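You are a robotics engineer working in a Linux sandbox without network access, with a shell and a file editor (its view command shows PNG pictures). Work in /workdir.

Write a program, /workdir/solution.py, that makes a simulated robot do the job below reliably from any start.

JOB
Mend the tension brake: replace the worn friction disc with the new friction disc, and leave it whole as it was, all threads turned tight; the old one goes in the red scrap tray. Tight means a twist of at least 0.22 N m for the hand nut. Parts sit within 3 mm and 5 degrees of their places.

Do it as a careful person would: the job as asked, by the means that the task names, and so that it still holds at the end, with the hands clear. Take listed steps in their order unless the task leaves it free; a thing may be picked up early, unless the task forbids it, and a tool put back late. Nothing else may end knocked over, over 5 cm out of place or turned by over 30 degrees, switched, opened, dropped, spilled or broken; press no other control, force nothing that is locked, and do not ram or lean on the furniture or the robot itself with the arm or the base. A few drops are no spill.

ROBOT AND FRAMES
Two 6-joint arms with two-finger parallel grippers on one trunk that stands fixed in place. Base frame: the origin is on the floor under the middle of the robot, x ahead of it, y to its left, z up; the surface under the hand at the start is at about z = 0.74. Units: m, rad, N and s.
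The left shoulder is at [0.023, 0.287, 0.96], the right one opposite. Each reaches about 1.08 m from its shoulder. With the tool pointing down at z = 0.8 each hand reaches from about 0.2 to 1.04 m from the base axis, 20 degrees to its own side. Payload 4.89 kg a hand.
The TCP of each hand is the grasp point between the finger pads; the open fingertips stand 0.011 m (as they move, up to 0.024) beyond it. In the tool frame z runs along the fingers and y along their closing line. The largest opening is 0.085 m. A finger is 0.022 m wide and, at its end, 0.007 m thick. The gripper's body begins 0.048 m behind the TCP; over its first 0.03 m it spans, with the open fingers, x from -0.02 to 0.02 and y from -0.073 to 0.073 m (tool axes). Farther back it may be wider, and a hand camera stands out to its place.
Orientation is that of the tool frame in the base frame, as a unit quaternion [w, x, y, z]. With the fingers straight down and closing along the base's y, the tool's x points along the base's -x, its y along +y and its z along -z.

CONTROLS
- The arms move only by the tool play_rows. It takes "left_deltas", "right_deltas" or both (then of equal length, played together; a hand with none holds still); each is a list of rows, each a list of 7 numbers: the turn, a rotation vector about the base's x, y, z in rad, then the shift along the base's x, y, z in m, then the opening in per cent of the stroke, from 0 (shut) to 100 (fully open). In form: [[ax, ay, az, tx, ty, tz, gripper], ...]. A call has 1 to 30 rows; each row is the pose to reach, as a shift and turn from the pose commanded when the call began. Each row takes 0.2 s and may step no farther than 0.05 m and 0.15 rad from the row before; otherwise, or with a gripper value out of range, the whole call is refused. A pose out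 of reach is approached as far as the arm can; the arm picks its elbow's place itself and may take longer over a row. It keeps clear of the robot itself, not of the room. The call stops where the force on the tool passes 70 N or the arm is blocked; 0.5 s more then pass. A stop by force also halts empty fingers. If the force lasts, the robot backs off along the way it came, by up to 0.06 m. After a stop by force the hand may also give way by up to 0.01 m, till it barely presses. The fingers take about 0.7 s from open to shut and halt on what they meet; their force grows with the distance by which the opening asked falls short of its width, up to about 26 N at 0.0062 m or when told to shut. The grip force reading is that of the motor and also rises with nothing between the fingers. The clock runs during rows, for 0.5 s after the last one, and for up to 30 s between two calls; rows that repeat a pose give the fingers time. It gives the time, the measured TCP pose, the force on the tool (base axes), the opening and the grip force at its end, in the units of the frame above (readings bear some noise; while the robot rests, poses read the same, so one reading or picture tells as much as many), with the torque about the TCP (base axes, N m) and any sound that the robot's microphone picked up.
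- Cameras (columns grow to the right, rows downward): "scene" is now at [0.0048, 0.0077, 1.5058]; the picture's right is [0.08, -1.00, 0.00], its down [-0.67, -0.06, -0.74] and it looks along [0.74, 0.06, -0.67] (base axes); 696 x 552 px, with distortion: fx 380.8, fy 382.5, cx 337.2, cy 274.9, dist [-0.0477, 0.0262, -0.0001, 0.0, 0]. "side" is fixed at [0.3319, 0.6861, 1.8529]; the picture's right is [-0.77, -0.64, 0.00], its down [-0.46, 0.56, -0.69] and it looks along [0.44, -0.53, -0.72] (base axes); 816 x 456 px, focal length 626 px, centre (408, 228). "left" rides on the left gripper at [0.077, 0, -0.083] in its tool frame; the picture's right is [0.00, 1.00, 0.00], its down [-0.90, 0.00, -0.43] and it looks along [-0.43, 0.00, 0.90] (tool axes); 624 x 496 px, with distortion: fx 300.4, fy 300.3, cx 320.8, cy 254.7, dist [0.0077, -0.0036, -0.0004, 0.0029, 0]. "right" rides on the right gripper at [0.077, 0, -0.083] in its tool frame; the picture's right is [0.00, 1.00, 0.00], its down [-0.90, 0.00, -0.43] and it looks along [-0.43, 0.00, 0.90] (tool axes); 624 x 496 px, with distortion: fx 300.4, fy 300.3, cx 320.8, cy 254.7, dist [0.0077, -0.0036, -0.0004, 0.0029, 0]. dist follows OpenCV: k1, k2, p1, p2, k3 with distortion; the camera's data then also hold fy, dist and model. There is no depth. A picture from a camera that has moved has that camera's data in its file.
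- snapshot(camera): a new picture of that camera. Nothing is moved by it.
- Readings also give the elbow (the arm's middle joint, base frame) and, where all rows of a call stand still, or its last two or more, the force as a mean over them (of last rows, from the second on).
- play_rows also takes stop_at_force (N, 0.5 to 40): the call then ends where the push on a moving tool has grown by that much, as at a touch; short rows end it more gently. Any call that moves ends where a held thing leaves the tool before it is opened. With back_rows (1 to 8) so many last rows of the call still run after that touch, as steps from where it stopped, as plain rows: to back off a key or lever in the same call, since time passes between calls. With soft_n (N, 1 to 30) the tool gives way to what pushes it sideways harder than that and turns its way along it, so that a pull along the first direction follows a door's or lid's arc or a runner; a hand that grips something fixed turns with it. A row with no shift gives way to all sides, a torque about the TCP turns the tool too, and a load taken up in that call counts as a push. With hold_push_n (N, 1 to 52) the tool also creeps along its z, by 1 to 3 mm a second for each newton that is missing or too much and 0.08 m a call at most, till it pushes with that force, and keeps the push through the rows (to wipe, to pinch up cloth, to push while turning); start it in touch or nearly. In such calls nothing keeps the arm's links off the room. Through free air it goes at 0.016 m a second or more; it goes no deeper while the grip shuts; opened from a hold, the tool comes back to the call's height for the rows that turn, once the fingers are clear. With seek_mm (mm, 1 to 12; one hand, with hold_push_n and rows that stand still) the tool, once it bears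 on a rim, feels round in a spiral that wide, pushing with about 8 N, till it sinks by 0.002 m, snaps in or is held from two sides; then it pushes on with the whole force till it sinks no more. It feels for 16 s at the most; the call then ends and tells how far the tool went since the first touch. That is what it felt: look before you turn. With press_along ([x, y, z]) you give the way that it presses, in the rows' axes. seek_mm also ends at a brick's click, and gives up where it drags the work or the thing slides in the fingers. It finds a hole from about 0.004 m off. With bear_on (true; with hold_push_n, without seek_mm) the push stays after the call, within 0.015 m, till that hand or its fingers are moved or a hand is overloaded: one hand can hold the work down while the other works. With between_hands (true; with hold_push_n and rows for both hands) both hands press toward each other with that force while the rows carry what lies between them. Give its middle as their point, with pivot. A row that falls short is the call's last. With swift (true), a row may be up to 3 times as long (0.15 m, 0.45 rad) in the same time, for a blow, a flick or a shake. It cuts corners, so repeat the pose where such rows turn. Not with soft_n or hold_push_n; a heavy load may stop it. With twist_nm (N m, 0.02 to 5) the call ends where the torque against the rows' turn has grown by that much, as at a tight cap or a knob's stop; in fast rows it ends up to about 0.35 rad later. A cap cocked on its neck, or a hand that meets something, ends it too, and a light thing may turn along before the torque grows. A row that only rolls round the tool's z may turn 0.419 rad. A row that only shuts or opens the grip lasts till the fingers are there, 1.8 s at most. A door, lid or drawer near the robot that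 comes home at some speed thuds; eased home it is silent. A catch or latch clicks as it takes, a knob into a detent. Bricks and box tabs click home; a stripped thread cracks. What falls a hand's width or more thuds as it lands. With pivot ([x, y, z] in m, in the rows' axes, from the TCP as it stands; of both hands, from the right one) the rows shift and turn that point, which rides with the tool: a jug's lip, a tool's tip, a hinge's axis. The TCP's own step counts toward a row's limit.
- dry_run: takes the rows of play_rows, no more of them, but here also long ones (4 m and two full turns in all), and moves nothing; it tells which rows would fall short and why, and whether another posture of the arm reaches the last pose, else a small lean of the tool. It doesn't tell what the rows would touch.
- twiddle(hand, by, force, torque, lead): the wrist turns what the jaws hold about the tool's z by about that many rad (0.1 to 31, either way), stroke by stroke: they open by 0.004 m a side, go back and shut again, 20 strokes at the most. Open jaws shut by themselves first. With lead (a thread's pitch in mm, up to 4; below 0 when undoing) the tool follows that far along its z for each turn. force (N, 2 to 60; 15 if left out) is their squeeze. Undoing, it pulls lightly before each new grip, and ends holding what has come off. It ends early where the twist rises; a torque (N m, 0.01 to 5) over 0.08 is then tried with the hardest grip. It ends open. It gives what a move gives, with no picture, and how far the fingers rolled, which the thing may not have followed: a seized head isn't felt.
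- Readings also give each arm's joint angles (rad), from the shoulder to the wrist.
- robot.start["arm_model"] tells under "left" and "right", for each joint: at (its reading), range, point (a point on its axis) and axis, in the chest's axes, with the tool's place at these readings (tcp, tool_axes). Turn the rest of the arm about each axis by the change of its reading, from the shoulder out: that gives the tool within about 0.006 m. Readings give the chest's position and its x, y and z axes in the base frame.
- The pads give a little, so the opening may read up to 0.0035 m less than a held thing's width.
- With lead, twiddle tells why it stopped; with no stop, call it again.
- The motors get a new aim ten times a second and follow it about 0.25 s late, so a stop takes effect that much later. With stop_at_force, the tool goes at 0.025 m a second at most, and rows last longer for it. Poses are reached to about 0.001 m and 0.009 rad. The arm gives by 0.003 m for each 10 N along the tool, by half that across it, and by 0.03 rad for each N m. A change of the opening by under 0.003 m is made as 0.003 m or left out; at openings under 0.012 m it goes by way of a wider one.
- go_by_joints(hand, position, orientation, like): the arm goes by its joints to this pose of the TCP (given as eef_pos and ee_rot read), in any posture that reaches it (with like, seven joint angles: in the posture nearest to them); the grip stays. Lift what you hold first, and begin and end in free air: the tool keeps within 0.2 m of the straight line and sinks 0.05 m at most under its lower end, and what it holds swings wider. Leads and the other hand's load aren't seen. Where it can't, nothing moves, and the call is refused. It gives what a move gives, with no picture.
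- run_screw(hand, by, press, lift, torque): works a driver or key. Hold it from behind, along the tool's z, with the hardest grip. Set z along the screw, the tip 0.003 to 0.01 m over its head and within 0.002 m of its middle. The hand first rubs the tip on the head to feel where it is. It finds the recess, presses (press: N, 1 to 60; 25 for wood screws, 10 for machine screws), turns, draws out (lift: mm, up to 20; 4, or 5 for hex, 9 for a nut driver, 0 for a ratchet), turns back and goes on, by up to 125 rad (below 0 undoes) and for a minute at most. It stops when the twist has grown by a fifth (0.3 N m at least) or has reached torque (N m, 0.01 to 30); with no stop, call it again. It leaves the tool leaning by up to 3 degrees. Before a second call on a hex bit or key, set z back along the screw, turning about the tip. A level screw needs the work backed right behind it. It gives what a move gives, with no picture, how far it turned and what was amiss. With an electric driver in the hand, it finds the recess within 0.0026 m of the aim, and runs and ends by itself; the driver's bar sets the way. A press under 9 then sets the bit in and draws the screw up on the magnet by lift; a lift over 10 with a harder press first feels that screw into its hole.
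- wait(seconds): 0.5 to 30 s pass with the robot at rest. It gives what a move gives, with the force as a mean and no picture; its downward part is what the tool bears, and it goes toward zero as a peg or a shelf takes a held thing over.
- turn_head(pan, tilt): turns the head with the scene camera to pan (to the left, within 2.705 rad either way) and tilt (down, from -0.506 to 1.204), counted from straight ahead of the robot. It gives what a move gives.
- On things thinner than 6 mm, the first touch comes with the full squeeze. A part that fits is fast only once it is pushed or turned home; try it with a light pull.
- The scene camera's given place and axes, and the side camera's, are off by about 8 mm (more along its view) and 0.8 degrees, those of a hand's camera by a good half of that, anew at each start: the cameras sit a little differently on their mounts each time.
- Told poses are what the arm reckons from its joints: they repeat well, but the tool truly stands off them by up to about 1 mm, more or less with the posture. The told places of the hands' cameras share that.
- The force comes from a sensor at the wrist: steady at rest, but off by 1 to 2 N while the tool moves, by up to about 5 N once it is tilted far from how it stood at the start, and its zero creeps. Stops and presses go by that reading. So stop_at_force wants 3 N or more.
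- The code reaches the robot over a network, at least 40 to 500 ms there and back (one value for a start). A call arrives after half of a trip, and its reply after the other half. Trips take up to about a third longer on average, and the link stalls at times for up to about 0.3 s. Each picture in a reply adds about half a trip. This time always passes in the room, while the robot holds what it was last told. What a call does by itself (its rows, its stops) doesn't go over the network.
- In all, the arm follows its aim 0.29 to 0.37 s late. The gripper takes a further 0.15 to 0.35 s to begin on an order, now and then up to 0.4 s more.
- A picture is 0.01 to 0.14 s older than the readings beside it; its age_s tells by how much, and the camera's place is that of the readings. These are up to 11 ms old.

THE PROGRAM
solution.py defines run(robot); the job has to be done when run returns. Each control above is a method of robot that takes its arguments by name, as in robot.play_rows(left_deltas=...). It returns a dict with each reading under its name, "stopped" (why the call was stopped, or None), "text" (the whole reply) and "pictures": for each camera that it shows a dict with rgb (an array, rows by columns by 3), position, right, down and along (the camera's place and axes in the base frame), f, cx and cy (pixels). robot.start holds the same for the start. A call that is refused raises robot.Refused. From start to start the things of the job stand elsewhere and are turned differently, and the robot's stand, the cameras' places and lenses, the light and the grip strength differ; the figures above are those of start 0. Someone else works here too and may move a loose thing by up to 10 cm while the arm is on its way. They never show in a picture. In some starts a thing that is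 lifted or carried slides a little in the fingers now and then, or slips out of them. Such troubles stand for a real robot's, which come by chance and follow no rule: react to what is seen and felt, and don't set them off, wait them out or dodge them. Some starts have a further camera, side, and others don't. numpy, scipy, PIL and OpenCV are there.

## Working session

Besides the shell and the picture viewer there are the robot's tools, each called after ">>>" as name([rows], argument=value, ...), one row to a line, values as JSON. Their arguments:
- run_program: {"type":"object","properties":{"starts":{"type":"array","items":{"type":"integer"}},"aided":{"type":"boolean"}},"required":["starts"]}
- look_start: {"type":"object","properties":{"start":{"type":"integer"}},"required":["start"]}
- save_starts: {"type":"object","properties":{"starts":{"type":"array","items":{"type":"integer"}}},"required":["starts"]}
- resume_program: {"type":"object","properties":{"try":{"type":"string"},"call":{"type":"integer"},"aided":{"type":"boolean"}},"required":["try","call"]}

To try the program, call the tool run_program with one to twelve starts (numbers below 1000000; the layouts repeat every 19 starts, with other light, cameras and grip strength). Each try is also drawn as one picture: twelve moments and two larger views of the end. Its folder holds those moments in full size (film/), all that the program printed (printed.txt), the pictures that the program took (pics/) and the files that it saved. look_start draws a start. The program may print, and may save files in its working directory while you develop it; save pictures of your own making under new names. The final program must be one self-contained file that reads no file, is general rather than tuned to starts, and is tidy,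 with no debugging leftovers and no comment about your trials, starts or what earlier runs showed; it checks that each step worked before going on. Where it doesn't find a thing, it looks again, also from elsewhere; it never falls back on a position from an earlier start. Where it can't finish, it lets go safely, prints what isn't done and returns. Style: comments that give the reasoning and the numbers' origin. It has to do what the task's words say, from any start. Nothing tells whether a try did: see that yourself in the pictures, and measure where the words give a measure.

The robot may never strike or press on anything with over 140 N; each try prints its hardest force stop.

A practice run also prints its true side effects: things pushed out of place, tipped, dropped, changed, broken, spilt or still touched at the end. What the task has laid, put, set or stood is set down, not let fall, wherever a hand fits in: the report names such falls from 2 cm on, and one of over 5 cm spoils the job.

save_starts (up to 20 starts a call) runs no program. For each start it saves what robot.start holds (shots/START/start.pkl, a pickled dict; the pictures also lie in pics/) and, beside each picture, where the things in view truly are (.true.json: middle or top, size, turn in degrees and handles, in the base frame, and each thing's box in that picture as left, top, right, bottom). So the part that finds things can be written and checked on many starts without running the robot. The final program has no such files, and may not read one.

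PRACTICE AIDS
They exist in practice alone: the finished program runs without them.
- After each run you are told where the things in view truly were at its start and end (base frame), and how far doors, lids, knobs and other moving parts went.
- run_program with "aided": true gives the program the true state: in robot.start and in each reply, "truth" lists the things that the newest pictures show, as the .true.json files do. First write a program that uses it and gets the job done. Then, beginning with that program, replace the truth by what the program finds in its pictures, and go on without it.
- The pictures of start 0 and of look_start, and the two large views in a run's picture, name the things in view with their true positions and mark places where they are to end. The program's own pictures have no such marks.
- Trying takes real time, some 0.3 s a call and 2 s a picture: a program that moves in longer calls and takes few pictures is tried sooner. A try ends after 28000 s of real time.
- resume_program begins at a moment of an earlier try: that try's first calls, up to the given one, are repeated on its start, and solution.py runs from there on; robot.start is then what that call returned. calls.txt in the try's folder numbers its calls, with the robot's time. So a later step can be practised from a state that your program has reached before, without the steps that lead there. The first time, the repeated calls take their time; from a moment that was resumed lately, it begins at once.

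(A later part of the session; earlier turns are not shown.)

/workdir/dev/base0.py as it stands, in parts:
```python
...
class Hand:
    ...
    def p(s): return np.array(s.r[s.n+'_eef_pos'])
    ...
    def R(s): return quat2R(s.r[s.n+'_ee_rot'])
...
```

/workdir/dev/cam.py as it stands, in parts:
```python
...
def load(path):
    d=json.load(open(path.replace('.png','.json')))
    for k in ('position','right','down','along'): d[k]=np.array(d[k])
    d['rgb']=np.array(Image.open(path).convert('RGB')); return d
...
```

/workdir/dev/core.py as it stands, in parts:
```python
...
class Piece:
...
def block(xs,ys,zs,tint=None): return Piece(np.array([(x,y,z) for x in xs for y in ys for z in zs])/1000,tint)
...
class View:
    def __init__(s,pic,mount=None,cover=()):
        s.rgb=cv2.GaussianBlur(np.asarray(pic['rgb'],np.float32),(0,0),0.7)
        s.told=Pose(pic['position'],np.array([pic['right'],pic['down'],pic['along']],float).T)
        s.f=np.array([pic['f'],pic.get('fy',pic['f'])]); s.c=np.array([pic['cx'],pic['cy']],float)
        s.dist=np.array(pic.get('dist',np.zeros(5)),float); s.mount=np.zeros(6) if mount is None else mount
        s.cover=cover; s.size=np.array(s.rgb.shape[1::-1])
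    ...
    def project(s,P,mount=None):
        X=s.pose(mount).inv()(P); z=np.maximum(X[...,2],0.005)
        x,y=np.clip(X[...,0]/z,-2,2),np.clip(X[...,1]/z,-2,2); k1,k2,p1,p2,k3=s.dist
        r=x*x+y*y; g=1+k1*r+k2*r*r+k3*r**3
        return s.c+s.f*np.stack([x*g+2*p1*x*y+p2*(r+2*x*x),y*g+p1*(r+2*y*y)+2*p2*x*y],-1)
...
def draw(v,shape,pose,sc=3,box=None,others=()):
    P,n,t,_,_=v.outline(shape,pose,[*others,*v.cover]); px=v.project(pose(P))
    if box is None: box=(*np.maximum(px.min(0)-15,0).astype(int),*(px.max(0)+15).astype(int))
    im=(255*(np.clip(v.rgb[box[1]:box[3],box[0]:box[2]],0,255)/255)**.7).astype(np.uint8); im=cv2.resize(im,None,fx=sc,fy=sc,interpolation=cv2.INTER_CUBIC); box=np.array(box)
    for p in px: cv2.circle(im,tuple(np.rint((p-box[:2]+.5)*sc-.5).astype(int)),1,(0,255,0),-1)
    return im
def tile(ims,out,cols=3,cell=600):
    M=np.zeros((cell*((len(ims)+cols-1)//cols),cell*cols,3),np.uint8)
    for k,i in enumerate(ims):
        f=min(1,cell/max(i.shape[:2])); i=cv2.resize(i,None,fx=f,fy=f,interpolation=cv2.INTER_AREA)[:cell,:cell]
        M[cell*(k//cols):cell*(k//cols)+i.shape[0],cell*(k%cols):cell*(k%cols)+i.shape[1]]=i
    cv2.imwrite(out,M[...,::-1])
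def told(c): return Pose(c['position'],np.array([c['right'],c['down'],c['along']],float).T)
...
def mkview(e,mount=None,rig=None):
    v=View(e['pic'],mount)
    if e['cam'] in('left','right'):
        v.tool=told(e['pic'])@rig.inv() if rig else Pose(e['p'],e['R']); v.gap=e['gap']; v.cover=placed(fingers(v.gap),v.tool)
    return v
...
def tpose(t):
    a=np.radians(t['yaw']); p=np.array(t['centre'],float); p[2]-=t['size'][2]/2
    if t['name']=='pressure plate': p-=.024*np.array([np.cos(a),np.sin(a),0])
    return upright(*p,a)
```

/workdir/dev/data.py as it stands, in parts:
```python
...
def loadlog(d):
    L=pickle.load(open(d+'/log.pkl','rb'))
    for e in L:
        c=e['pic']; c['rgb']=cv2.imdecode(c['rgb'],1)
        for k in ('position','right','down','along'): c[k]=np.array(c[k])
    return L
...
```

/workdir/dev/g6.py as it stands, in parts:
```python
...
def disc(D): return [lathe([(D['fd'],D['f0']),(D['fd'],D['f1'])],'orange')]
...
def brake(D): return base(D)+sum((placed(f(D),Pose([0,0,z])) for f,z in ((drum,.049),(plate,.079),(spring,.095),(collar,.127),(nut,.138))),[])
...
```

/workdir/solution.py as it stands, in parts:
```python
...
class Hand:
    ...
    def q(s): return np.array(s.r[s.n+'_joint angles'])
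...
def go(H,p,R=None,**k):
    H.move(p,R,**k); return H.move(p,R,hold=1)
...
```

```bash
cd /workdir; cat > dev/g8.py <<'E'
import sys,json; sys.path.insert(0,'/workdir')
from dev.core import *; from dev.data import *
np.set_printoptions(precision=2,suppress=True,linewidth=170)
cal=pickle.load(open('dev/cal.pkl','rb')); C={}; ims=[]
TRAY=[Piece(np.array([(sx*x,sy*y,z) for x,y,z in ((72,57,0),(75,60,35)) for sx in(-1,1) for sy in(-1,1)])/1e3,'red')]
PEG=[block((-35,35),(-35,35),(0,8),'orange')]
for s in STARTS:
    L=loadlog(f'runs/009_start{s}'); Q,m=cal[s]; G0=rig(L)
    for e in L:
        if e['tag'] not in('survey','aim thrust collar','aim brake spring','before pressure plate'): continue
        v=mkview(e,m,G0); T=e['truth']
        lg=np.log(cv2.GaussianBlur(v.rgb,(0,0),1.5)+4); b=np.median(lg[:330].reshape(-1,3),0); d=lg-b
        ft=np.stack([d.mean(2),d[...,0]-d[...,1],d[...,2]-d[...,1]],-1).astype(np.float32)
        def add(n,P):
            uv=v.project(np.array(P)); ok=((uv>3)&(uv<v.size-4)).all(1)
            if ok.any(): C.setdefault(n,[]).extend(v.at(uv[None,ok],ft)[0])
        a=np.linspace(0,6.28,12); ring=lambda r,z,a=a: np.c_[r*np.cos(a),r*np.sin(a),0*a+z]
        if e['tag']=='survey':
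            add('blue',Q(np.array([[x,y,.012] for x in(.05,.07,-.055) for y in(-.02,-.025)])))
            add('drum',Q(ring(.036,.063,np.linspace(-2.6,-.6,8))))
            if 'scrap tray' in T: add('tray',tpose(T['scrap tray'])(ring(.03,.005)))
            if 'new friction disc' in T: add('new',tpose(T['new friction disc'])(ring(.018,.009)))
            if 'disc peg' in T:
                P=tpose(T['disc peg'])(np.array([[x,y,.008] for x in(-.03,.03) for y in(-.03,.03)])); add('peg',P[[np.argmin(P[:,0]+P[:,1])]])
            if s in(0,5): ims+= [draw(v,TRAY,tpose(T['scrap tray']),2),draw(v,PEG,tpose(T['disc peg']),4)]
        if 'aim' in e['tag'] and 'worn friction disc' in T: add('worn',tpose(T['worn friction disc'])(ring(.018,.009)))
        if e['tag']=='before pressure plate': add('plate on stack',Q(np.r_[ring(.02,.087,np.linspace(-3,0,8)),[[.035,0,.087],[.045,0,.087]]]))
for k,v in C.items(): v=np.array(v); print(k,len(v),'p2',np.percentile(v,2,axis=0),'med',np.median(v,0),'p98',np.percentile(v,98,axis=0))
tile(ims,'v/a.png',4,380)
for s in range(19):
    st=pickle.load(open(f'shots/{s}/start.pkl','rb')); T={}
    for f in glob.glob(f'shots/{s}/pics/*.true.json'):
        j=json.load(open(f)); T.update({t['name']:t for t in (j['things'] if isinstance(j,dict) else j)})
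    b=np.array(T['hand nut']['centre'][:2]); d=np.array(T['new friction disc']['centre'][:2]); t=np.array(T['red scrap tray']['top'][:2]); l=np.array([.06,.42]); r=l*[1,-1]
    print(s,b,d,'L: brake %.2f disc %.2f | R: brake %.2f tray %.2f'%tuple(np.linalg.norm(x) for x in (b-l,d-l,b-r,t-r)),'board',np.array(T['leaflet']['centre'][:2])-b if 'leaflet' in T else '',st['left_eef_pos'][:2])
E
python dev/g8.py
```

```text
blue 72 p2 [-0.91 -0.46  0.44] med [-0.6  -0.29  0.53] p98 [-0.46 -0.17  0.6 ]
drum 96 p2 [-1.06  1.12 -0.07] med [-0.72  1.27 -0.01] p98 [-0.55  1.48  0.02]
tray 144 p2 [-0.81  1.   -0.2 ] med [-0.51  1.3  -0.09] p98 [-0.18  1.52  0.01]
new 144 p2 [-0.22  0.45 -0.45] med [-0.04  0.47 -0.43] p98 [ 0.14  0.49 -0.41]
peg 12 p2 [-0.3   0.3  -0.26] med [-0.17  0.32 -0.23] p98 [ 0.02  0.34 -0.2 ]
plate on stack 100 p2 [-0.23  0.05  0.07] med [0.13 0.09 0.09] p98 [0.28 0.11 0.1 ]
worn 212 p2 [-1.06  0.21 -0.11] med [-0.67  0.26 -0.03] p98 [-0.45  0.38  0.01]
0 [ 0.78 -0.05] [0.9  0.24] L: brake 0.86 disc 0.86 | R: brake 0.81 tray 0.81 board  [0.5409, 0.1455]
1 [0.83 0.1 ] [0.94 0.38] L: brake 0.83 disc 0.88 | R: brake 0.93 tray 0.89 board  [0.574, 0.379]
2 [0.88 0.15] [0.85 0.42] L: brake 0.86 disc 0.79 | R: brake 1.00 tray 0.95 board  [0.6466, 0.4787]
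3 [0.78 0.05] [0.76 0.2 ] L: brake 0.81 disc 0.73 | R: brake 0.86 tray 0.83 board  [0.5292, 0.1846]
4 [0.78 0.05] [0.73 0.31] L: brake 0.81 disc 0.68 | R: brake 0.86 tray 0.83 board  [0.518, 0.2156]
5 [0.78 0.  ] [0.78 0.16] L: brake 0.83 disc 0.76 | R: brake 0.83 tray 0.82 board  [0.5057, 0.242]
6 [ 0.78 -0.05] [0.88 0.22] L: brake 0.86 disc 0.84 | R: brake 0.81 tray 0.81 board  [0.5734, 0.2303]
7 [0.83 0.15] [0.9  0.29] L: brake 0.82 disc 0.85 | R: brake 0.96 tray 0.90 board  [0.6113, 0.4312]
8 [0.78 0.15] [0.76 0.32] L: brake 0.77 disc 0.70 | R: brake 0.92 tray 0.85 board  [0.5161, 0.3522]
9 [ 0.78 -0.05] [0.8  0.26] L: brake 0.86 disc 0.76 | R: brake 0.81 tray 0.81 board  [0.5244, 0.1979]
10 [ 0.78 -0.05] [0.83 0.24] L: brake 0.86 disc 0.79 | R: brake 0.81 tray 0.81 board  [0.5248, 0.197]
11 [0.78 0.  ] [0.79 0.29] L: brake 0.83 disc 0.74 | R: brake 0.83 tray 0.82 board  [0.5111, 0.2303]
12 [0.78 0.05] [0.81 0.2 ] L: brake 0.81 disc 0.78 | R: brake 0.86 tray 0.83 board  [0.5302, 0.182]
13 [ 0.78 -0.05] [0.89 0.16] L: brake 0.86 disc 0.87 | R: brake 0.81 tray 0.81 board  [0.4593, 0.1183]
14 [ 0.78 -0.05] [0.77 0.2 ] L: brake 0.86 disc 0.74 | R: brake 0.81 tray 0.81 board  [0.4622, 0.1064]
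15 [0.78 0.05] [0.85 0.31] L: brake 0.81 disc 0.80 | R: brake 0.86 tray 0.83 board  [0.6148, 0.2481]
16 [0.78 0.05] [0.93 0.23] L: brake 0.81 disc 0.89 | R: brake 0.86 tray 0.83 board  [0.5675, 0.2709]
17 [ 0.78 -0.05] [0.79 0.2 ] L: brake 0.86 disc 0.76 | R: brake 0.81 tray 0.81 board  [0.5211, 0.2067]
18 [0.78 0.05] [0.74 0.24] L: brake 0.81 disc 0.71 | R: brake 0.86 tray 0.83 board  [0.5275, 0.1891]
```

View /workdir/v/a.png

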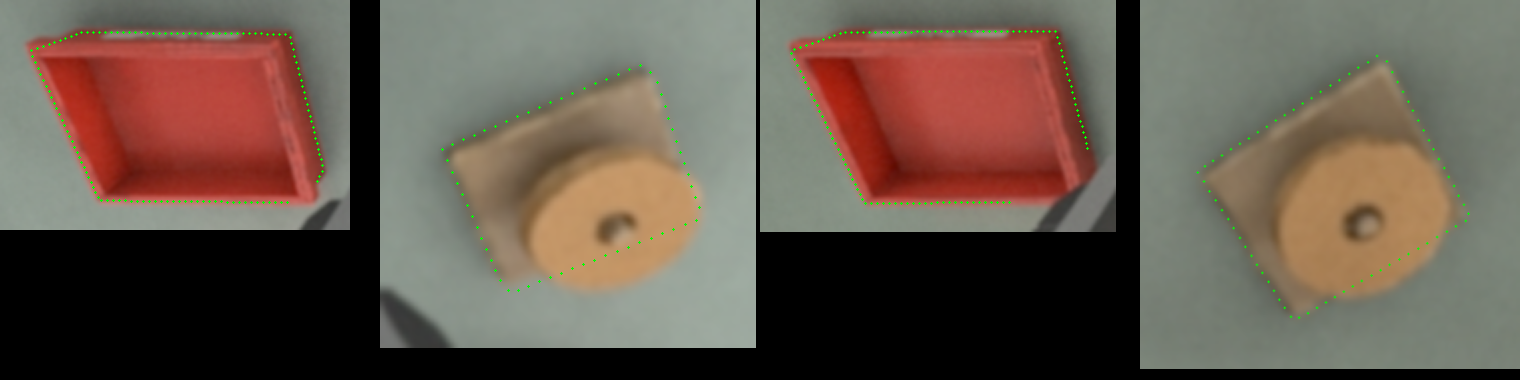

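```bash
cd /workdir; mkdir -p src; cat > src/a_model.py <<'E'
"""Replace the worn friction disc of the tension brake.

The brake is a stack on an upright spindle: disc, drum, pressure plate (its eye
on a pin), spring, thrust collar, hand nut. The parts come off from the top and
are set on the bench, the worn disc goes in the scrap tray, the new one on the
spindle, and the stack is built up again and tightened.

Things are found in the hand cameras, first by colour, then by fitting their
outlines. Every part is looked at right before it is gripped, and one that was
moved or has slipped out of the fingers is searched for and taken again.
Units are m, rad and N, except in the drawings of the shapes, which are in mm.
"""
import cv2
import numpy as np
from scipy.optimize import least_squares
from scipy.spatial.transform import Rotation

UP = np.array([0.0, 0.0, 1.0])
BENCH_Z = 0.74  # from the job sheet; measured again together with the brake


class Mishap(Exception):
    """A step did not work out; it may be tried again."""


class GiveUp(Exception):
    """The job cannot go on."""


# --------------------------------------------------------------------- poses

def turn(vector):
    return Rotation.from_rotvec(np.array(vector, float)).as_matrix()


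def rotvec(matrix):
    return Rotation.from_matrix(matrix).as_rotvec()


def wrap(angle):
    return (angle + np.pi) % (2 * np.pi) - np.pi


def apart(a, b):
    """Distance of two points as seen from above."""
    return float(np.hypot(a[0] - b[0], a[1] - b[1]))


class Pose:
    def __init__(self, p=(0, 0, 0), R=None):
        self.p = np.array(p, float)
        self.R = np.eye(3) if R is None else np.array(R, float)

    def __call__(self, points):
        return np.asarray(points) @ self.R.T + self.p

    def __matmul__(self, other):
        return Pose(self(other.p), self.R @ other.R)

    def __add__(self, shift):
        return Pose(self.p + shift, self.R)

    def inverse(self):
        return Pose(-self.R.T @ self.p, self.R.T)

    def nudged(self, change, axes=np.eye(3)):
        """Shifted by change[:3] and turned by change[3:], both given in axes."""
        return Pose(self.p + axes @ change[:3], turn(axes @ change[3:]) @ self.R)

    def toward(self, other, share):
        return Pose(self.p + share * (other.p - self.p),
                    turn(share * rotvec(other.R @ self.R.T)) @ self.R)

    @property
    def yaw(self):
        return float(np.arctan2(self.R[1, 0], self.R[0, 0]))

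    @property
    def tilt(self):
        return float(np.arccos(np.clip(self.R[2, 2], -1, 1)))


def upright(p, yaw=0.0):
    return Pose(p, turn(yaw * UP))


def tool_axes(heading=0.0, lean=0.0):
    """Fingers down, then leaning toward heading; the camera is on the near side."""
    return turn(heading * UP) @ turn([0, -lean, 0]) @ np.diag([-1.0, 1.0, -1.0])


# -------------------------------------------------------------------- shapes
# A shape is a list of convex pieces. The sizes are those of the outlines in
# calibrated close-ups, so chamfers make them a little under the nominal ones.

# The mix of red, green and blue that falls when one steps out over an outline.
TINTS = {'blue': (-.5, -.5, 1), 'red': (1, -1, 0), 'yellow': (.5, .5, -1),
         'orange': (1, -.3, -.7), 'grey': (1, -2, 1), 'dark': (-.33, -.33, -.33),
         None: (0, 0, 0)}


class Piece:
    def __init__(self, points, tint=None):
        self.points, self.tint = np.asarray(points, float), tint


def drum_of(diameter, heights, tint=None, x=0.0):
    a = np.linspace(0, 2 * np.pi, 48, endpoint=False)
    ring = np.c_[x + diameter / 2 * np.cos(a), diameter / 2 * np.sin(a), 0 * a]
    return Piece(np.concatenate([ring + z * UP for z in heights]) / 1000, tint)


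def block(xs, ys, zs, tint=None):
    return Piece(np.array([(x, y, z) for x in xs for y in ys for z in zs]) / 1000, tint)


def placed(shape, pose):
    return [Piece(pose(piece.points), piece.tint) for piece in shape]


def plate_outline(heights, tint=None):
    return [block((22, 55), (-6, 6), heights, tint), drum_of(19.5, heights, tint, x=63),
            drum_of(49, heights, tint)]


def fingertip(gap):
    """How far the fingertips stand beyond the TCP: they swing on 57.5 mm links."""
    return np.sqrt(0.0575 ** 2 - (gap / 2 - 0.0055) ** 2) - 0.033


def pads(gap):
    """The dark faces and light flanks of the finger pads, in the tool frame."""
    tip, half, shape = 1000 * fingertip(gap), 500 * gap, []
    face = ((-11.4, -36.6), (10.3, -36.6), (10.3, -2.7), (7.5, 0.5), (-11.4, 0.5))
    for s in (-1, 1):
        shape.append(block([10.3], (s * (half + 1.5), s * (half + 6.6)), (tip - 36.6, tip - 2.7)))
        shape.append(Piece([(x / 1000, s * y / 1000, (tip + z) / 1000)
                            for y in (half, half + 1.5) for x, z in face], 'dark'))
    return shape


def fingers(gap):
    """Fingers and knuckles, drawn generously, in the tool frame."""
    t, h = fingertip(gap), gap / 2
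    finger = ((h, t), (h + .007, t), (h + .016, t - .022), (h + .016, t - .04), (h, t - .04))
    knuckle = ((h + .004, t - .04), (h + .02, t - .034), (.068, -.055), (.01, -.055))
    return [Piece([(x, s * y, z) for x in (-width, width) for y, z in side])
            for s in (-1, 1) for width, side in ((.011, finger), (.014, knuckle))]


def hand_points(gap):
    """Points on the fingers, the palm, the camera and the box opposite it."""
    body = [block((-20, 0, 20), (-73, -45, -15, 15, 45, 73), (-48, -78)),
            block((-58, -38, 38), (-38, 0, 38), (-83, -125, -170)),
            block((55, 80, 103), (-40, -13, 13, 40), (-85, -120))]
    return np.concatenate([piece.points for piece in fingers(gap) + body])


# The brake's frame: origin on the bench under the spindle, x toward the pin.
BASE = [block((-74.5, 94.2), (-49.3, 49.3), (2.7, 11.8), 'blue')]
BASE_TOP, SPINDLE_TOP, PIN_TOP, PIN_X = 0.012, 0.148, 0.095, 0.063
PEG_SEAT, TRAY_FLOOR, TRAY_RIM = 0.022, 0.005, 0.035
# The palm is only 48 mm behind the TCP, so a part far down the spindle is taken
# aslant. At 40 degrees the hand clears the spindle and its camera the bench.
LEAN = np.radians(40)


class Thing:
    """Something loose; its frame lies at the middle of its underside."""

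    def __init__(self, name, colour, radius, height, shape, round_=True):
        self.name, self.colour, self.radius, self.height = name, colour, radius, height
        self.shape, self.round = shape, round_
        self.pose = None  # where it was last seen or put; None while unknown or held

    def posts(self):
        """What the hands must keep clear of, as upright posts (x, y, radius, top)."""
        posts = []
        for piece in placed(self.shape, self.pose):
            middle = piece.points.mean(0)
            posts.append((*middle[:2], np.linalg.norm((piece.points - middle)[:, :2], axis=1).max(),
                          piece.points[:, 2].max()))
        return posts


class Part(Thing):
    """A part of the stack: seat is the height of its underside in the brake,
    width the diameter that is gripped, and grip_z the lowest height on it
    that the fingertips should reach."""

    def __init__(self, name, colour, radius, height, shape, seat, width, grip_z, lean=0.0,
                 round_=True, reversible=False):
        super().__init__(name, colour, radius, height, shape, round_)
        self.seat, self.width, self.grip_z, self.lean = seat, width, grip_z, lean
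        self.reversible = reversible

    def grip(self, heading, floor=-1.0):
        """The tool's pose in the part's frame. No finger goes under floor."""
        axes, tip = tool_axes(heading, self.lean), fingertip(self.width)
        if not self.lean:
            return Pose((self.grip_z + tip) * UP, axes)
        # Aslant, a corner of each pad points down; it is set on the part's widest line.
        return Pose(max(self.grip_z, floor) * UP - axes @ [0.011, 0, tip], axes) + (
            turn(heading * UP) @ [0.002, 0, 0])


def make_parts():
    """The parts from the top down, and the new disc."""
    nut = Part('hand nut', 'dark', .0207, .022, [drum_of(41.3, (7.5, 21)), drum_of(13, [22], 'dark')],
               seat=.138, width=.041, grip_z=.005)
    collar = Part('thrust collar', 'yellow', .017, .011, [drum_of(33.2, (0, 10.5), 'yellow')],
                  seat=.127, width=.034, grip_z=.002, reversible=True)
    spring = Part('brake spring', 'yellow', .011, .032, [drum_of(21.3, (1, 30.5), 'yellow')],
                  seat=.095, width=.022, grip_z=.008, reversible=True)
    plate = Part('pressure plate', 'grey', .025, .016,
                 plate_outline((0, 8), 'grey') + plate_outline([7.9])
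                 + [drum_of(29, [16]), drum_of(13.5, [16], 'dark'), drum_of(10, [8], 'dark', x=63)],
                 seat=.079, width=.030, grip_z=.0095, round_=False)
    drum = Part('brake drum', 'red', .042, .030,
                [drum_of(83.7, (0, 14.2), 'red'), drum_of(37.6, (14.2, 30))],
                seat=.049, width=.038, grip_z=.016, lean=LEAN)
    worn, new = (Part(name, colour, .028, .009, [drum_of(55.5, (0.4, 8.8), tint)],
                      seat=.040, width=.056, grip_z=-.008, lean=LEAN, reversible=True)
                 for name, colour, tint in (('worn disc', 'brown', None),
                                            ('new disc', 'orange', 'orange')))
    return [nut, collar, spring, plate, drum, worn], new
E
cat > src/b_view.py <<'E'


# -------------------------------------------------------------------- vision

class View:
    """A picture of a hand camera. mount is the camera's shift and turn from
    its told place, in its own axes."""

    def __init__(self, picture, tool, gap, mount):
        self.rgb = cv2.GaussianBlur(np.asarray(picture['rgb'], np.float32), (0, 0), 0.7)
        self.told = camera_pose(picture)
        self.focal = np.array([picture['f'], picture.get('fy', picture['f'])], float)
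        self.centre = np.array([picture['cx'], picture['cy']], float)
        self.dist = np.array(picture.get('dist', np.zeros(5)), float)
        self.size = np.array(self.rgb.shape[1::-1])
        self.tool, self.gap, self.mount = tool, gap, mount
        self.cover = placed(fingers(gap), tool)
        self.masks = None

    def camera(self, mount=None):
        return self.told @ Pose().nudged(self.mount if mount is None else mount)

    def project(self, points, mount=None):
        seen = self.camera(mount).inverse()(points)
        x, y = (np.clip(seen[..., i] / np.maximum(seen[..., 2], 0.005), -2, 2) for i in (0, 1))
        k1, k2, p1, p2, k3 = self.dist
        r = x * x + y * y
        gain = 1 + k1 * r + k2 * r * r + k3 * r ** 3
        return self.centre + self.focal * np.stack(
            [x * gain + 2 * p1 * x * y + p2 * (r + 2 * x * x),
             y * gain + p1 * (r + 2 * y * y) + 2 * p2 * x * y], -1)

    def ground(self, pixel, z):
        """The point at height z that a pixel shows; None above the horizon."""
        matrix = np.array([[self.focal[0], 0, self.centre[0]],
                           [0, self.focal[1], self.centre[1]], [0, 0, 1]])
        xy = cv2.undistortPoints(np.array(pixel, float).reshape(1, 1, 2), matrix, self.dist)
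        camera = self.camera()
        ray = camera.R @ [*xy.ravel(), 1]
        return camera.p + ray * (z - camera.p[2]) / ray[2] if ray[2] < -0.1 else None

    def hull(self, points):
        """Outline of a convex piece: its points, their pixels, the sides' normals and lengths."""
        pixels = self.project(points)
        order = cv2.convexHull(pixels.astype(np.float32), returnPoints=False).ravel()
        sides = np.roll(pixels[order], -1, 0) - pixels[order]
        lengths = np.linalg.norm(sides, axis=1) + 1e-9
        return points[order], pixels[order], sides[:, ::-1] * [1, -1] / lengths[:, None], lengths

    def shows(self, pixels, hulls, margin):
        """Which pixels are in the picture, and outside all these outlines."""
        free = ((pixels > 5) & (pixels < self.size - 6)).all(1)
        for _, corners, normals, _ in hulls:
            free &= ((pixels[:, None] - corners) * normals).sum(2).max(1) > margin
        return free

    def outline(self, shape, pose, hidden_by, rim_only=False):
        """Points every 3 px along the visible outlines of a shape, in its frame, with
        their normals and tints, and the share of the outline that they make up.
        The cameras look from above, so higher pieces hide lower ones."""
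        hulls = [self.hull(pose(piece.points)) for piece in shape]
        rank = [(round(pose(piece.points.mean(0))[2], 4), i) for i, piece in enumerate(shape)]
        covers = [self.hull(piece.points) for piece in hidden_by]
        samples, total = [], 1
        for i, (corners, _, normals, lengths) in enumerate(hulls):
            run = np.r_[0, np.cumsum(lengths)]
            along = np.arange(1.5, run[-1], 3.0)
            side = np.searchsorted(run, along, 'right') - 1
            share = ((along - run[side]) / lengths[side])[:, None]
            points = corners[side] * (1 - share) + np.roll(corners, -1, 0)[side] * share
            pixels = self.project(points)
            others = [h for j, h in enumerate(hulls) if rank[j] > rank[i] or rim_only and j != i]
            own = self.shows(pixels, others, -0.5 if rim_only else 1.5)
            total += own.sum() + (~self.shows(pixels, [], 0)).sum()
            own &= self.shows(pixels, covers, 4)
            samples.append((pose.inverse()(points[own]), normals[side][own],
                            np.tile(TINTS[shape[i].tint], (own.sum(), 1))))
        points, normals, tints = (np.concatenate(column) for column in zip(*samples))
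        return points, normals, tints, len(points) / total

    def contrast(self, pixels, normals, tints, span, smear):
        """Strength of the edge across each normal, at several pixels for each."""
        normals = normals[:, None]
        along = normals[..., ::-1] * [1, -1]
        step = sum(sample(self.rgb, pixels + k * along - span * normals)
                   - sample(self.rgb, pixels + k * along + span * normals) for k in smear) / len(smear)
        light = step.mean(2)
        # Without a tint any change counts, that of colour more: shadows lack it.
        plain = np.sqrt(light ** 2 + 3 * ((step - light[..., None]) ** 2).sum(2))
        return np.where(tints.any(1)[:, None], np.maximum((step * tints[:, None]).sum(2), 0), plain)

    def edges(self, pixels, normals, tints, reach):
        """The best edge within reach along each normal, and how much to trust it."""
        offsets = np.arange(-reach - 0.5, reach + 0.6, 0.5)
        e = self.contrast(pixels[:, None] + normals[:, None] * offsets[:, None], normals, tints,
                          1.0, (-1, 0, 1))
        before, here, after = e[:, :-2], e[:, 1:-1], e[:, 2:]
        peak = (here >= before) & (here > after)
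        merit = np.minimum(here, 40 + 0.1 * here) * peak * np.exp(-0.5 * (offsets[1:-1] / reach) ** 2)
        best = np.arange(len(pixels)), merit.argmax(1)
        a, b, c = before[best], here[best], after[best]
        offset = offsets[best[1] + 1] + 0.25 * (a - c) / np.minimum(a - 2 * b + c, -1e-6)
        # Grain makes steps of about 3 levels; from 12 on an edge is sure.
        return (pixels + normals * np.clip(offset, -reach, reach)[:, None],
                np.clip((b - 3) / 9, 0, 1) * peak[best])

    def slide(self, pixels, normals, tints, reach):
        """The shift in the picture that lays an outline best on its edges."""
        shifts, few = grid(reach, 2), slice(None, None, len(pixels) // 150 + 1)
        e = self.contrast(pixels[few, None] + shifts, normals[few], tints[few], 2.0, (0,))
        return shifts[(e / (e + 20)).mean(0).argmax()]

    def mask(self, colour):
        """Where the picture has this colour. Colours are log ratios to the bench,
        which takes out the light and the camera's cast. The bench itself stays
        within 0.02 in both ratios; the nearest colour, bare steel, is 0.1 off."""
        if self.masks is None:
            logs = np.log(cv2.GaussianBlur(self.rgb, (0, 0), 0.8) + 4)
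            middle = self.ground(self.centre - [0, 60], BENCH_Z)
            pixels = self.project(middle + np.pad(grid(0.14, 0.014), ((0, 0), (0, 1))))
            pixels = pixels[self.shows(pixels, [self.hull(p.points) for p in self.cover], 4)]
            logs -= np.median(sample(logs, pixels[None])[0], axis=0)
            light, red, blue = logs.mean(2), logs[..., 0] - logs[..., 1], logs[..., 2] - logs[..., 1]
            self.masks = {
                'bench': (abs(red) < .05) & (abs(blue) < .05) & (abs(light) < .6),
                'blue': (blue > .25) & (red < .02),
                'red': (red > .62) & (blue > -.35),
                'yellow': (blue < -.55) & (red < .6),
                'orange': (red > .4) & (red < .62) & (blue < -.31) & (blue > -.62),
                'wood': (red > .18) & (red < .62) & (blue < -.12) & (blue > -.62),
                'brown': (red > .17) & (red < .55) & (abs(blue + .06) < .2) & (light < -.15),
                'grey': (red + blue > .1) & (red < .22) & (abs(blue - .1) < .1) & (light > -.55),
                'dark': (light < -.55) & (abs(red - .05) < .2) & (abs(blue) < .25)}
        return self.masks[colour].astype(np.float32)

    def blobs(self, colour):
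        """Middles and areas of the patches of a colour, the fingers left out."""
        mask = self.mask(colour).astype(np.uint8)
        for piece in self.cover:
            corners = np.rint(self.hull(piece.points)[1]).astype(np.int32)
            cv2.fillConvexPoly(mask, corners, 0)
            cv2.polylines(mask, [corners], True, 0, 9)
        mask = cv2.morphologyEx(mask, cv2.MORPH_OPEN, np.ones((3, 3)))
        found = []
        for contour in cv2.findContours(mask, cv2.RETR_EXTERNAL, cv2.CHAIN_APPROX_NONE)[0]:
            if cv2.contourArea(contour) > 60:
                found.append((contour[:, 0].mean(0), cv2.contourArea(contour)))
        return found

    def match(self, shape, colour, pose, middle=None, reach=0, hidden_by=()):
        """How well a shape's rim parts its colour from the rest (1 at best), and its
        pose. The rim is first centred on the pixel middle, if given, then tried
        within reach px of there."""
        hidden_by = [*self.cover, *hidden_by]
        for last in ([True] if middle is None else [False, True]):
            points, normals, _, share = self.outline(shape, pose, hidden_by if last else [], True)
            if len(points) < 12 or last and share < 0.45:
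                return 0.0, pose
            pixels = self.project(pose(points))
            if not last:
                pose = self.shifted(pose, middle - pixels.mean(0))
        shifts, mask = grid(reach, 2), self.mask(colour)
        inside, outside = (sample(mask, (pixels + side * normals)[:, None] + shifts)
                           for side in (-2.5, 2.5))
        scores = (inside - outside).mean(0)
        return float(scores.max()), self.shifted(pose, shifts[scores.argmax()])

    def shifted(self, pose, pixels):
        """The pose moved on its level by so many pixels."""
        point = self.ground(self.project(pose.p) + pixels, pose.p[2])
        return pose if point is None else Pose(point, pose.R)


def camera_pose(picture):
    return Pose(picture['position'], np.array([picture[k] for k in ('right', 'down', 'along')]).T)


def sample(image, pixels):
    pixels = pixels.astype(np.float32)
    return cv2.remap(image, pixels[..., 0], pixels[..., 1], cv2.INTER_LINEAR,
                     borderMode=cv2.BORDER_REPLICATE)


def grid(reach, step):
    line = np.arange(-reach, reach + step / 2, step)
    return np.stack(np.meshgrid(line, line), -1).reshape(-1, 2)


# The job sheet gives the hand cameras' error: about 5 mm and 0.5 degrees.
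MOUNT_DOUBT = [0.005] * 3 + [0.008] * 3


def fit(views, shape, pose, doubt, calibrate=False, reaches=(3, 2, 1.5), slide=0,
        hidden_by=(), axes=np.eye(3)):
    """Lay a shape's outline on the edges in the views. doubt is how far the pose may be
    off in its six freedoms (0: not at all). With calibrate the camera's mount is fitted
    too, and the finger pads serve as a target: unlike the room they are free of the
    arm's own errors. Gives the pose and the share of the outline that lies on edges."""
    prior = np.r_[doubt, MOUNT_DOUBT if calibrate else np.zeros(6)]
    free, first_mount = prior > 0, views[0].mount

    def state(x):
        change = np.zeros(12)
        change[free] = x * prior[free]
        return pose.nudged(change[:6], axes), first_mount + change[6:]

    def misses(x):
        now, mount = state(x)
        return [((view.project((fixed or now)(points), mount) - edges) * normals).sum(1)
                for view, fixed, points, normals, edges, _ in seen]

    def residuals(x):
        # Cauchy weights, as many an edge point belongs to something else.
        r = np.concatenate([m * s[-1] for m, s in zip(misses(x), seen)]) / (0.3 * reach)
        return np.r_[np.sign(r) * np.sqrt(np.log1p(r * r)), x]

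    x = np.zeros(free.sum())
    for round_, reach in enumerate(reaches):
        now, mount = state(x)
        seen = []
        for view in views:
            view.mount = mount
            targets = [(shape, None, [*view.cover, *hidden_by])] if shape else []
            targets += [(pads(view.gap), view.tool, [])] if calibrate else []
            for pieces, fixed, covers in targets:
                points, normals, tints, _ = view.outline(pieces, fixed or now, covers)
                if len(points) >= 10:
                    pixels = view.project((fixed or now)(points))
                    if slide and round_ == 0:
                        pixels = pixels + view.slide(pixels, normals, tints, slide)
                    seen.append((view, fixed, points, normals,
                                 *view.edges(pixels, normals, tints, reach)))
        if not seen:
            return pose, 0.0
        x = least_squares(residuals, x, max_nfev=25).x
    now, mount = state(x)
    for view in views:
        view.mount = mount
    hits = [s[-1] * (abs(m) < 1) for m, s in zip(misses(x), seen) if not (shape and s[1])]
    return now, float(np.concatenate(hits).mean()) if hits else 0.0
E
python - <<'E'
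import sys; sys.path.insert(0,'/workdir')
exec(open('/workdir/src/a_model.py').read())
from dev.core import tip
for g in (.02,.056,.085): print(tip(g),fingertip(g))
P,new=make_parts(); N=tool_axes(0,LEAN)
print(P[4].grip(0).p, np.array([0,0,0.025])-N@[0.005,0,0.015]); print(new.grip(0).p, np.array([0,0,0.0045])-N@[0.005,0,0.008], new.grip(0,.001).p)
E
```

```text
0.024323642591866063 0.024323642591866056
0.01991502622129182 0.019915026221291814
0.011014202253363636 0.011014202253363622
[-0.00428869  0.          0.04060753] [-0.00581159  0.          0.0397046 ]
[-0.00237464  0.          0.01432646] [-0.00131208  0.          0.01384229] [-0.00237464  0.          0.02332646]
```

```bash
cd /workdir; python - <<'E'
s=open('src/a_model.py').read()
s=s.replace("""        # Aslant, a corner of each pad points down; it is set on the part's widest line.
        return Pose(max(self.grip_z, floor) * UP - axes @ [0.011, 0, tip], axes) + (
            turn(heading * UP) @ [0.002, 0, 0])
""","""        # Aslant, a corner of each pad points down; it is set under the part's widest line.
        return Pose(max(self.grip_z, floor) * UP - axes @ [0.0105, 0, tip - 0.001], axes)
""").replace("grip_z=.016, lean","grip_z=.017, lean").replace("grip_z=-.008","grip_z=-.007")
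open('src/a_model.py','w').write(s)
E
cat > src/c_hand.py <<'E'


# --------------------------------------------------------------------- hands

OPEN = 0.085
WRIST = 0.242  # from the TCP back to the wrist's middle
REACH = 0.89   # from the arm's first axis to the wrist's middle, a little short of straight


class Hand:
    """One arm. Rows count from the commanded pose, which is kept here as aim:
    the measured one is up to 1 mm off it, and that would add up."""

    def __init__(self, robot, side):
        self.robot, self.side, self.reply = robot, side, robot.start
        self.aim, self.opening = self.pose, min(self.gap, OPEN)
        self.part = self.hold = None  # what it holds, and that part's pose in the tool frame
        self.mount = None             # of its camera, once calibrated
        self.brake = None             # the brake's pose as this arm reckons it
        model = robot.start['arm_model'][side]
        self.shoulder = np.array(robot.start['chest position']) + model['point'][0]
        self.roll_sign = -np.sign(np.dot(model['axis'][-1], model['tool_axes'][2]))
        self.rest = Pose([0.45, 1.25 * self.shoulder[1], BENCH_Z + 0.33], tool_axes())

    def read(self, name):
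        return np.array(self.reply[f'{self.side}_{name}'], float)

    @property
    def pose(self):
        return Pose(self.read('eef_pos'), Rotation.from_quat(np.roll(self.read('ee_rot'), -1)).as_matrix())

    @property
    def gap(self):
        return float(self.read('finger_gap'))

    @property
    def wrist(self):
        """The last joint's angle, growing as the down-pointing tool turns anticlockwise."""
        return self.roll_sign * self.read('joint angles')[-1]

    def slack(self, pose):
        """How much reach is left at a pose."""
        return REACH - np.linalg.norm(pose([0, 0, -WRIST]) - self.shoulder)

    def look(self):
        reply = self.robot.snapshot(camera=self.side)
        self.reply = {**self.reply, **reply}
        return View(reply['pictures'][self.side], self.pose, self.gap,
                    np.zeros(6) if self.mount is None else self.mount)

    def wait(self, seconds):
        self.reply = self.robot.wait(seconds=seconds)

    def play(self, poses, **options):
        """One call through up to 30 poses. True if it ended at a force or twist asked for."""
        start, goal = self.aim, poses[-1]
        turns, rows = np.zeros(3), []
        for before, pose in zip([start, *poses], poses):
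            # Rolls of over half a turn must not wrap round.
            turns = turns + rotvec(pose.R @ before.R.T)
            short = rotvec(pose.R @ start.R.T)
            rows.append([*map(float, turns if np.linalg.norm(turns) > 3 else short),
                         *map(float, pose.p - start.p), 100 * self.opening / OPEN])
        self.reply = self.robot.play_rows(**{f'{self.side}_deltas': rows}, **options)
        why, now = self.reply['stopped'] or '', self.pose
        if 'line' in why:
            way = goal.p - start.p
            self.aim = start.toward(goal, (now.p - start.p) @ way / max(way @ way, 1e-12))
        elif why or 'seek_mm' in options:
            self.aim = now
        elif 'hold_push_n' in options:
            self.aim = Pose([*goal.p[:2], now.p[2]], goal.R)
        else:
            self.aim = goal
        if self.part and abs(self.gap - self.part.width) > 0.005:
            raise Mishap(f'the {self.part.name} slipped out of the fingers')
        if why and 'asked' not in why and not (self.part and 'left the tool' in why):
            if 'seek_mm' not in options and 'left the tool' not in why:
                raise Mishap(f'the {self.side} arm {why}')
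        if np.linalg.norm(now.p - self.aim.p) > 0.012:
            self.aim = now
            raise Mishap(f'the {self.side} arm fell short')
        return 'asked' in why

    def move(self, *way, step=None, **options):
        """Go through poses on straight lines; the last row is repeated, to come to rest."""
        step = step or (0.025 if self.part else 0.04)
        poses = []
        for a, b in zip([self.aim, *way], way):
            count = max(np.linalg.norm(b.p - a.p) / step, np.linalg.norm(rotvec(b.R @ a.R.T)) / 0.13)
            count = max(1, int(np.ceil(count)))
            poses += [a.toward(b, (i + 1) / count) for i in range(count)]
        poses.append(poses[-1])
        return any(self.play(poses[i:i + 30], **options) for i in range(0, len(poses), 30))

    def feel(self, goal, force, step=0.005):
        """Go slowly until the goal or a touch of this force; True at a touch."""
        return self.move(goal, step=step, stop_at_force=force)

    def settle(self, goal):
        """In free air: reach a pose, even if aim was spoilt by a stop."""
        for _ in range(3):
            if np.linalg.norm(self.aim.p - goal.p) + np.linalg.norm(self.aim.R - goal.R) > 1e-4:
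                self.move(goal)
            now = self.pose
            if np.linalg.norm(now.p - goal.p) < 0.001 and np.linalg.norm(rotvec(now.R @ goal.R.T)) < 0.012:
                return
            self.aim = now

    def open(self, gap):
        self.part = self.hold = None
        self.opening = min(gap, OPEN)
        self.play([self.aim])

    def grasp(self, part, hold):
        """Shut on a part that is expected at the pose hold in the tool frame."""
        self.opening = 0.0
        self.play([self.aim] * 2)
        if abs(self.gap - part.width) > 0.002:
            self.play([self.aim] * 4)
        if abs(self.gap - part.width) > 0.003:
            raise Mishap(f'the fingers shut to {1000 * self.gap:.0f} mm, not on the {part.name}')
        # Parallel jaws bring a round part into their middle.
        middle = hold(part.height / 2 * UP)
        self.part, self.hold, part.pose = part, hold + [0, -middle[1], 0], None

    def roll(self, angle, step=0.4, rest=0, **options):
        """Turn about the vertical, anticlockwise from above. Gives how far it went,
        and whether a twist stopped it."""
        count, before = max(1, int(np.ceil(abs(angle) / step))), self.wrist
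        poses = [Pose(self.aim.p, turn(angle * (i + 1) / count * UP) @ self.aim.R) for i in range(count)]
        stopped = self.play(poses + poses[-1:] * rest, **options)
        return abs(self.wrist - before), stopped

    def carrying(self, pose):
        """The tool's pose that brings the held part to pose."""
        return pose @ self.hold.inverse()

    def body(self):
        """Points on the hand and on what it holds, in the tool frame."""
        points = [hand_points(max(self.opening, self.gap))]
        if self.part:
            points += [self.hold(piece.points[::max(1, len(piece.points) // 16)]) for piece in self.part.shape]
        return np.concatenate(points)
E
cat > src/d_job.py <<'E'


# ----------------------------------------------------------------------- job

PITCH = 0.00175      # M12
STROKE = 2.6         # to either side; the last joint ends at 3.05
TIGHT, TWIST = 0.22, 0.33  # N m: what is asked, and what is applied to be sure of it
SPARE = 0.016        # the fingers open this much wider than the part
TRIES = 7


def clearance(points, posts):
    """The least distance from points to upright posts."""
    posts = np.array(posts)
    beside = np.linalg.norm(points[:, None, :2] - posts[:, :2], axis=2) - posts[:, 2]
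    return float(np.maximum(beside, points[:, None, 2] - posts[:, 3]).min())


class Job:
    def __init__(self, robot):
        self.hands = [Hand(robot, side) for side in ('left', 'right')]
        self.stack, self.new = make_parts()
        self.nut, self.plate, self.worn = self.stack[0], self.stack[3], self.stack[5]
        self.tray = Thing('scrap tray', 'red', .096, TRAY_RIM,
                          [block((-74, 74), (-59, 59), (0, 35), 'red')], round_=False)
        self.peg = Thing('peg block', 'wood', .05, .036, [drum_of(99, (0, 8)), drum_of(30, (8, 36))])
        self.things = [*self.stack, self.new, self.tray, self.peg]
        self.brake = self.main = self.overview = None
        self.bench = BENCH_Z
        self.thread = 0.0  # rad that the nut is known to run on its thread
        self.active = None

    # ------------------------------------------------------ getting about

    def posts(self, without=None):
        posts = []
        if self.brake:
            for x, radius, top in ((-.03, .067, .02), (.01, .06, .02), (.05, .067, .02), (0, .025, .04),
                                   (0, .006, SPINDLE_TOP), (PIN_X, .004, PIN_TOP)):
                posts.append((*self.brake([x, 0, 0])[:2], radius, self.bench + top))
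        for thing in self.things:
            if thing.pose and thing is not without:
                posts += thing.posts()
        return posts

    def use(self, hand):
        """Only one hand is over the bench at a time."""
        if self.active is not hand:
            for other in self.hands:
                if other is not hand and apart(other.aim.p, other.rest.p) > 0.01:
                    self.travel(other, other.rest)
            self.active = hand

    def travel(self, hand, goal):
        """Go straight as seen from above, and no higher than it takes to pass over
        things: a part that slips from there falls least."""
        start, body = hand.aim, hand.body()
        posts = np.array(self.posts() or [(0, 0, 0, 0)])
        count = int(max(apart(start.p, goal.p) / (0.025 if hand.part else 0.035),
                        np.linalg.norm(rotvec(goal.R @ start.R.T)) / 0.125)) + 1
        way = [start.toward(goal, i / count) for i in range(count + 1)]
        need = []
        for pose in way:
            points = pose(body)
            near = np.linalg.norm(points[:, None, :2] - posts[:, :2], axis=2) < posts[:, 2] + 0.02
            # Parts on the bench are up to 32 mm tall and may have been moved unseen.
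            tops = np.maximum((near * (posts[:, 3] + 0.009)).max(1), self.bench + 0.04)
            need.append(pose.p[2] + (tops - points[:, 2]).max())
        need = np.maximum.reduce([need, np.r_[need[1:], 0], np.r_[0, need[:-1]]])
        rising, falling = np.maximum.accumulate(need), np.maximum.accumulate(need[::-1])[::-1]
        heights = np.maximum(np.minimum(rising, falling), [pose.p[2] for pose in way])
        way = [Pose([*pose.p[:2], z], pose.R) for pose, z in zip(way, heights)] + [goal]
        hand.move(*(b for a, b in zip([start, *way], way) if b is goal or
                    np.linalg.norm(a.p - b.p) + np.linalg.norm(a.R - b.R) > 1e-3))

    def nearest_hand(self, point):
        return min(self.hands, key=lambda hand: apart(hand.shoulder, point) - 0.12 * (hand is self.active))

    def look_at(self, point, distance=0.19, hand=None, lean=0.0):
        """A picture with the point in its middle, from as near and as steeply as the arm can."""
        hand = hand or self.nearest_hand(point)
        self.use(hand)
        outward = np.arctan2(*(point - hand.shoulder)[1::-1])
        options = []
        for more in np.radians([0, 10, 20, 30]):
            axes = tool_axes(outward if more > 0.2 else 0.0, lean + more)
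            for d in np.arange(distance, 0.5, 0.02):
                pose = Pose(point - axes @ (np.array([0.077, 0, -0.083]) + d * np.array([-0.43, 0, 0.903])), axes)
                if not self.brake or clearance(pose(hand_points(OPEN)), self.posts()) > 0.025:
                    break
            options.append(pose)
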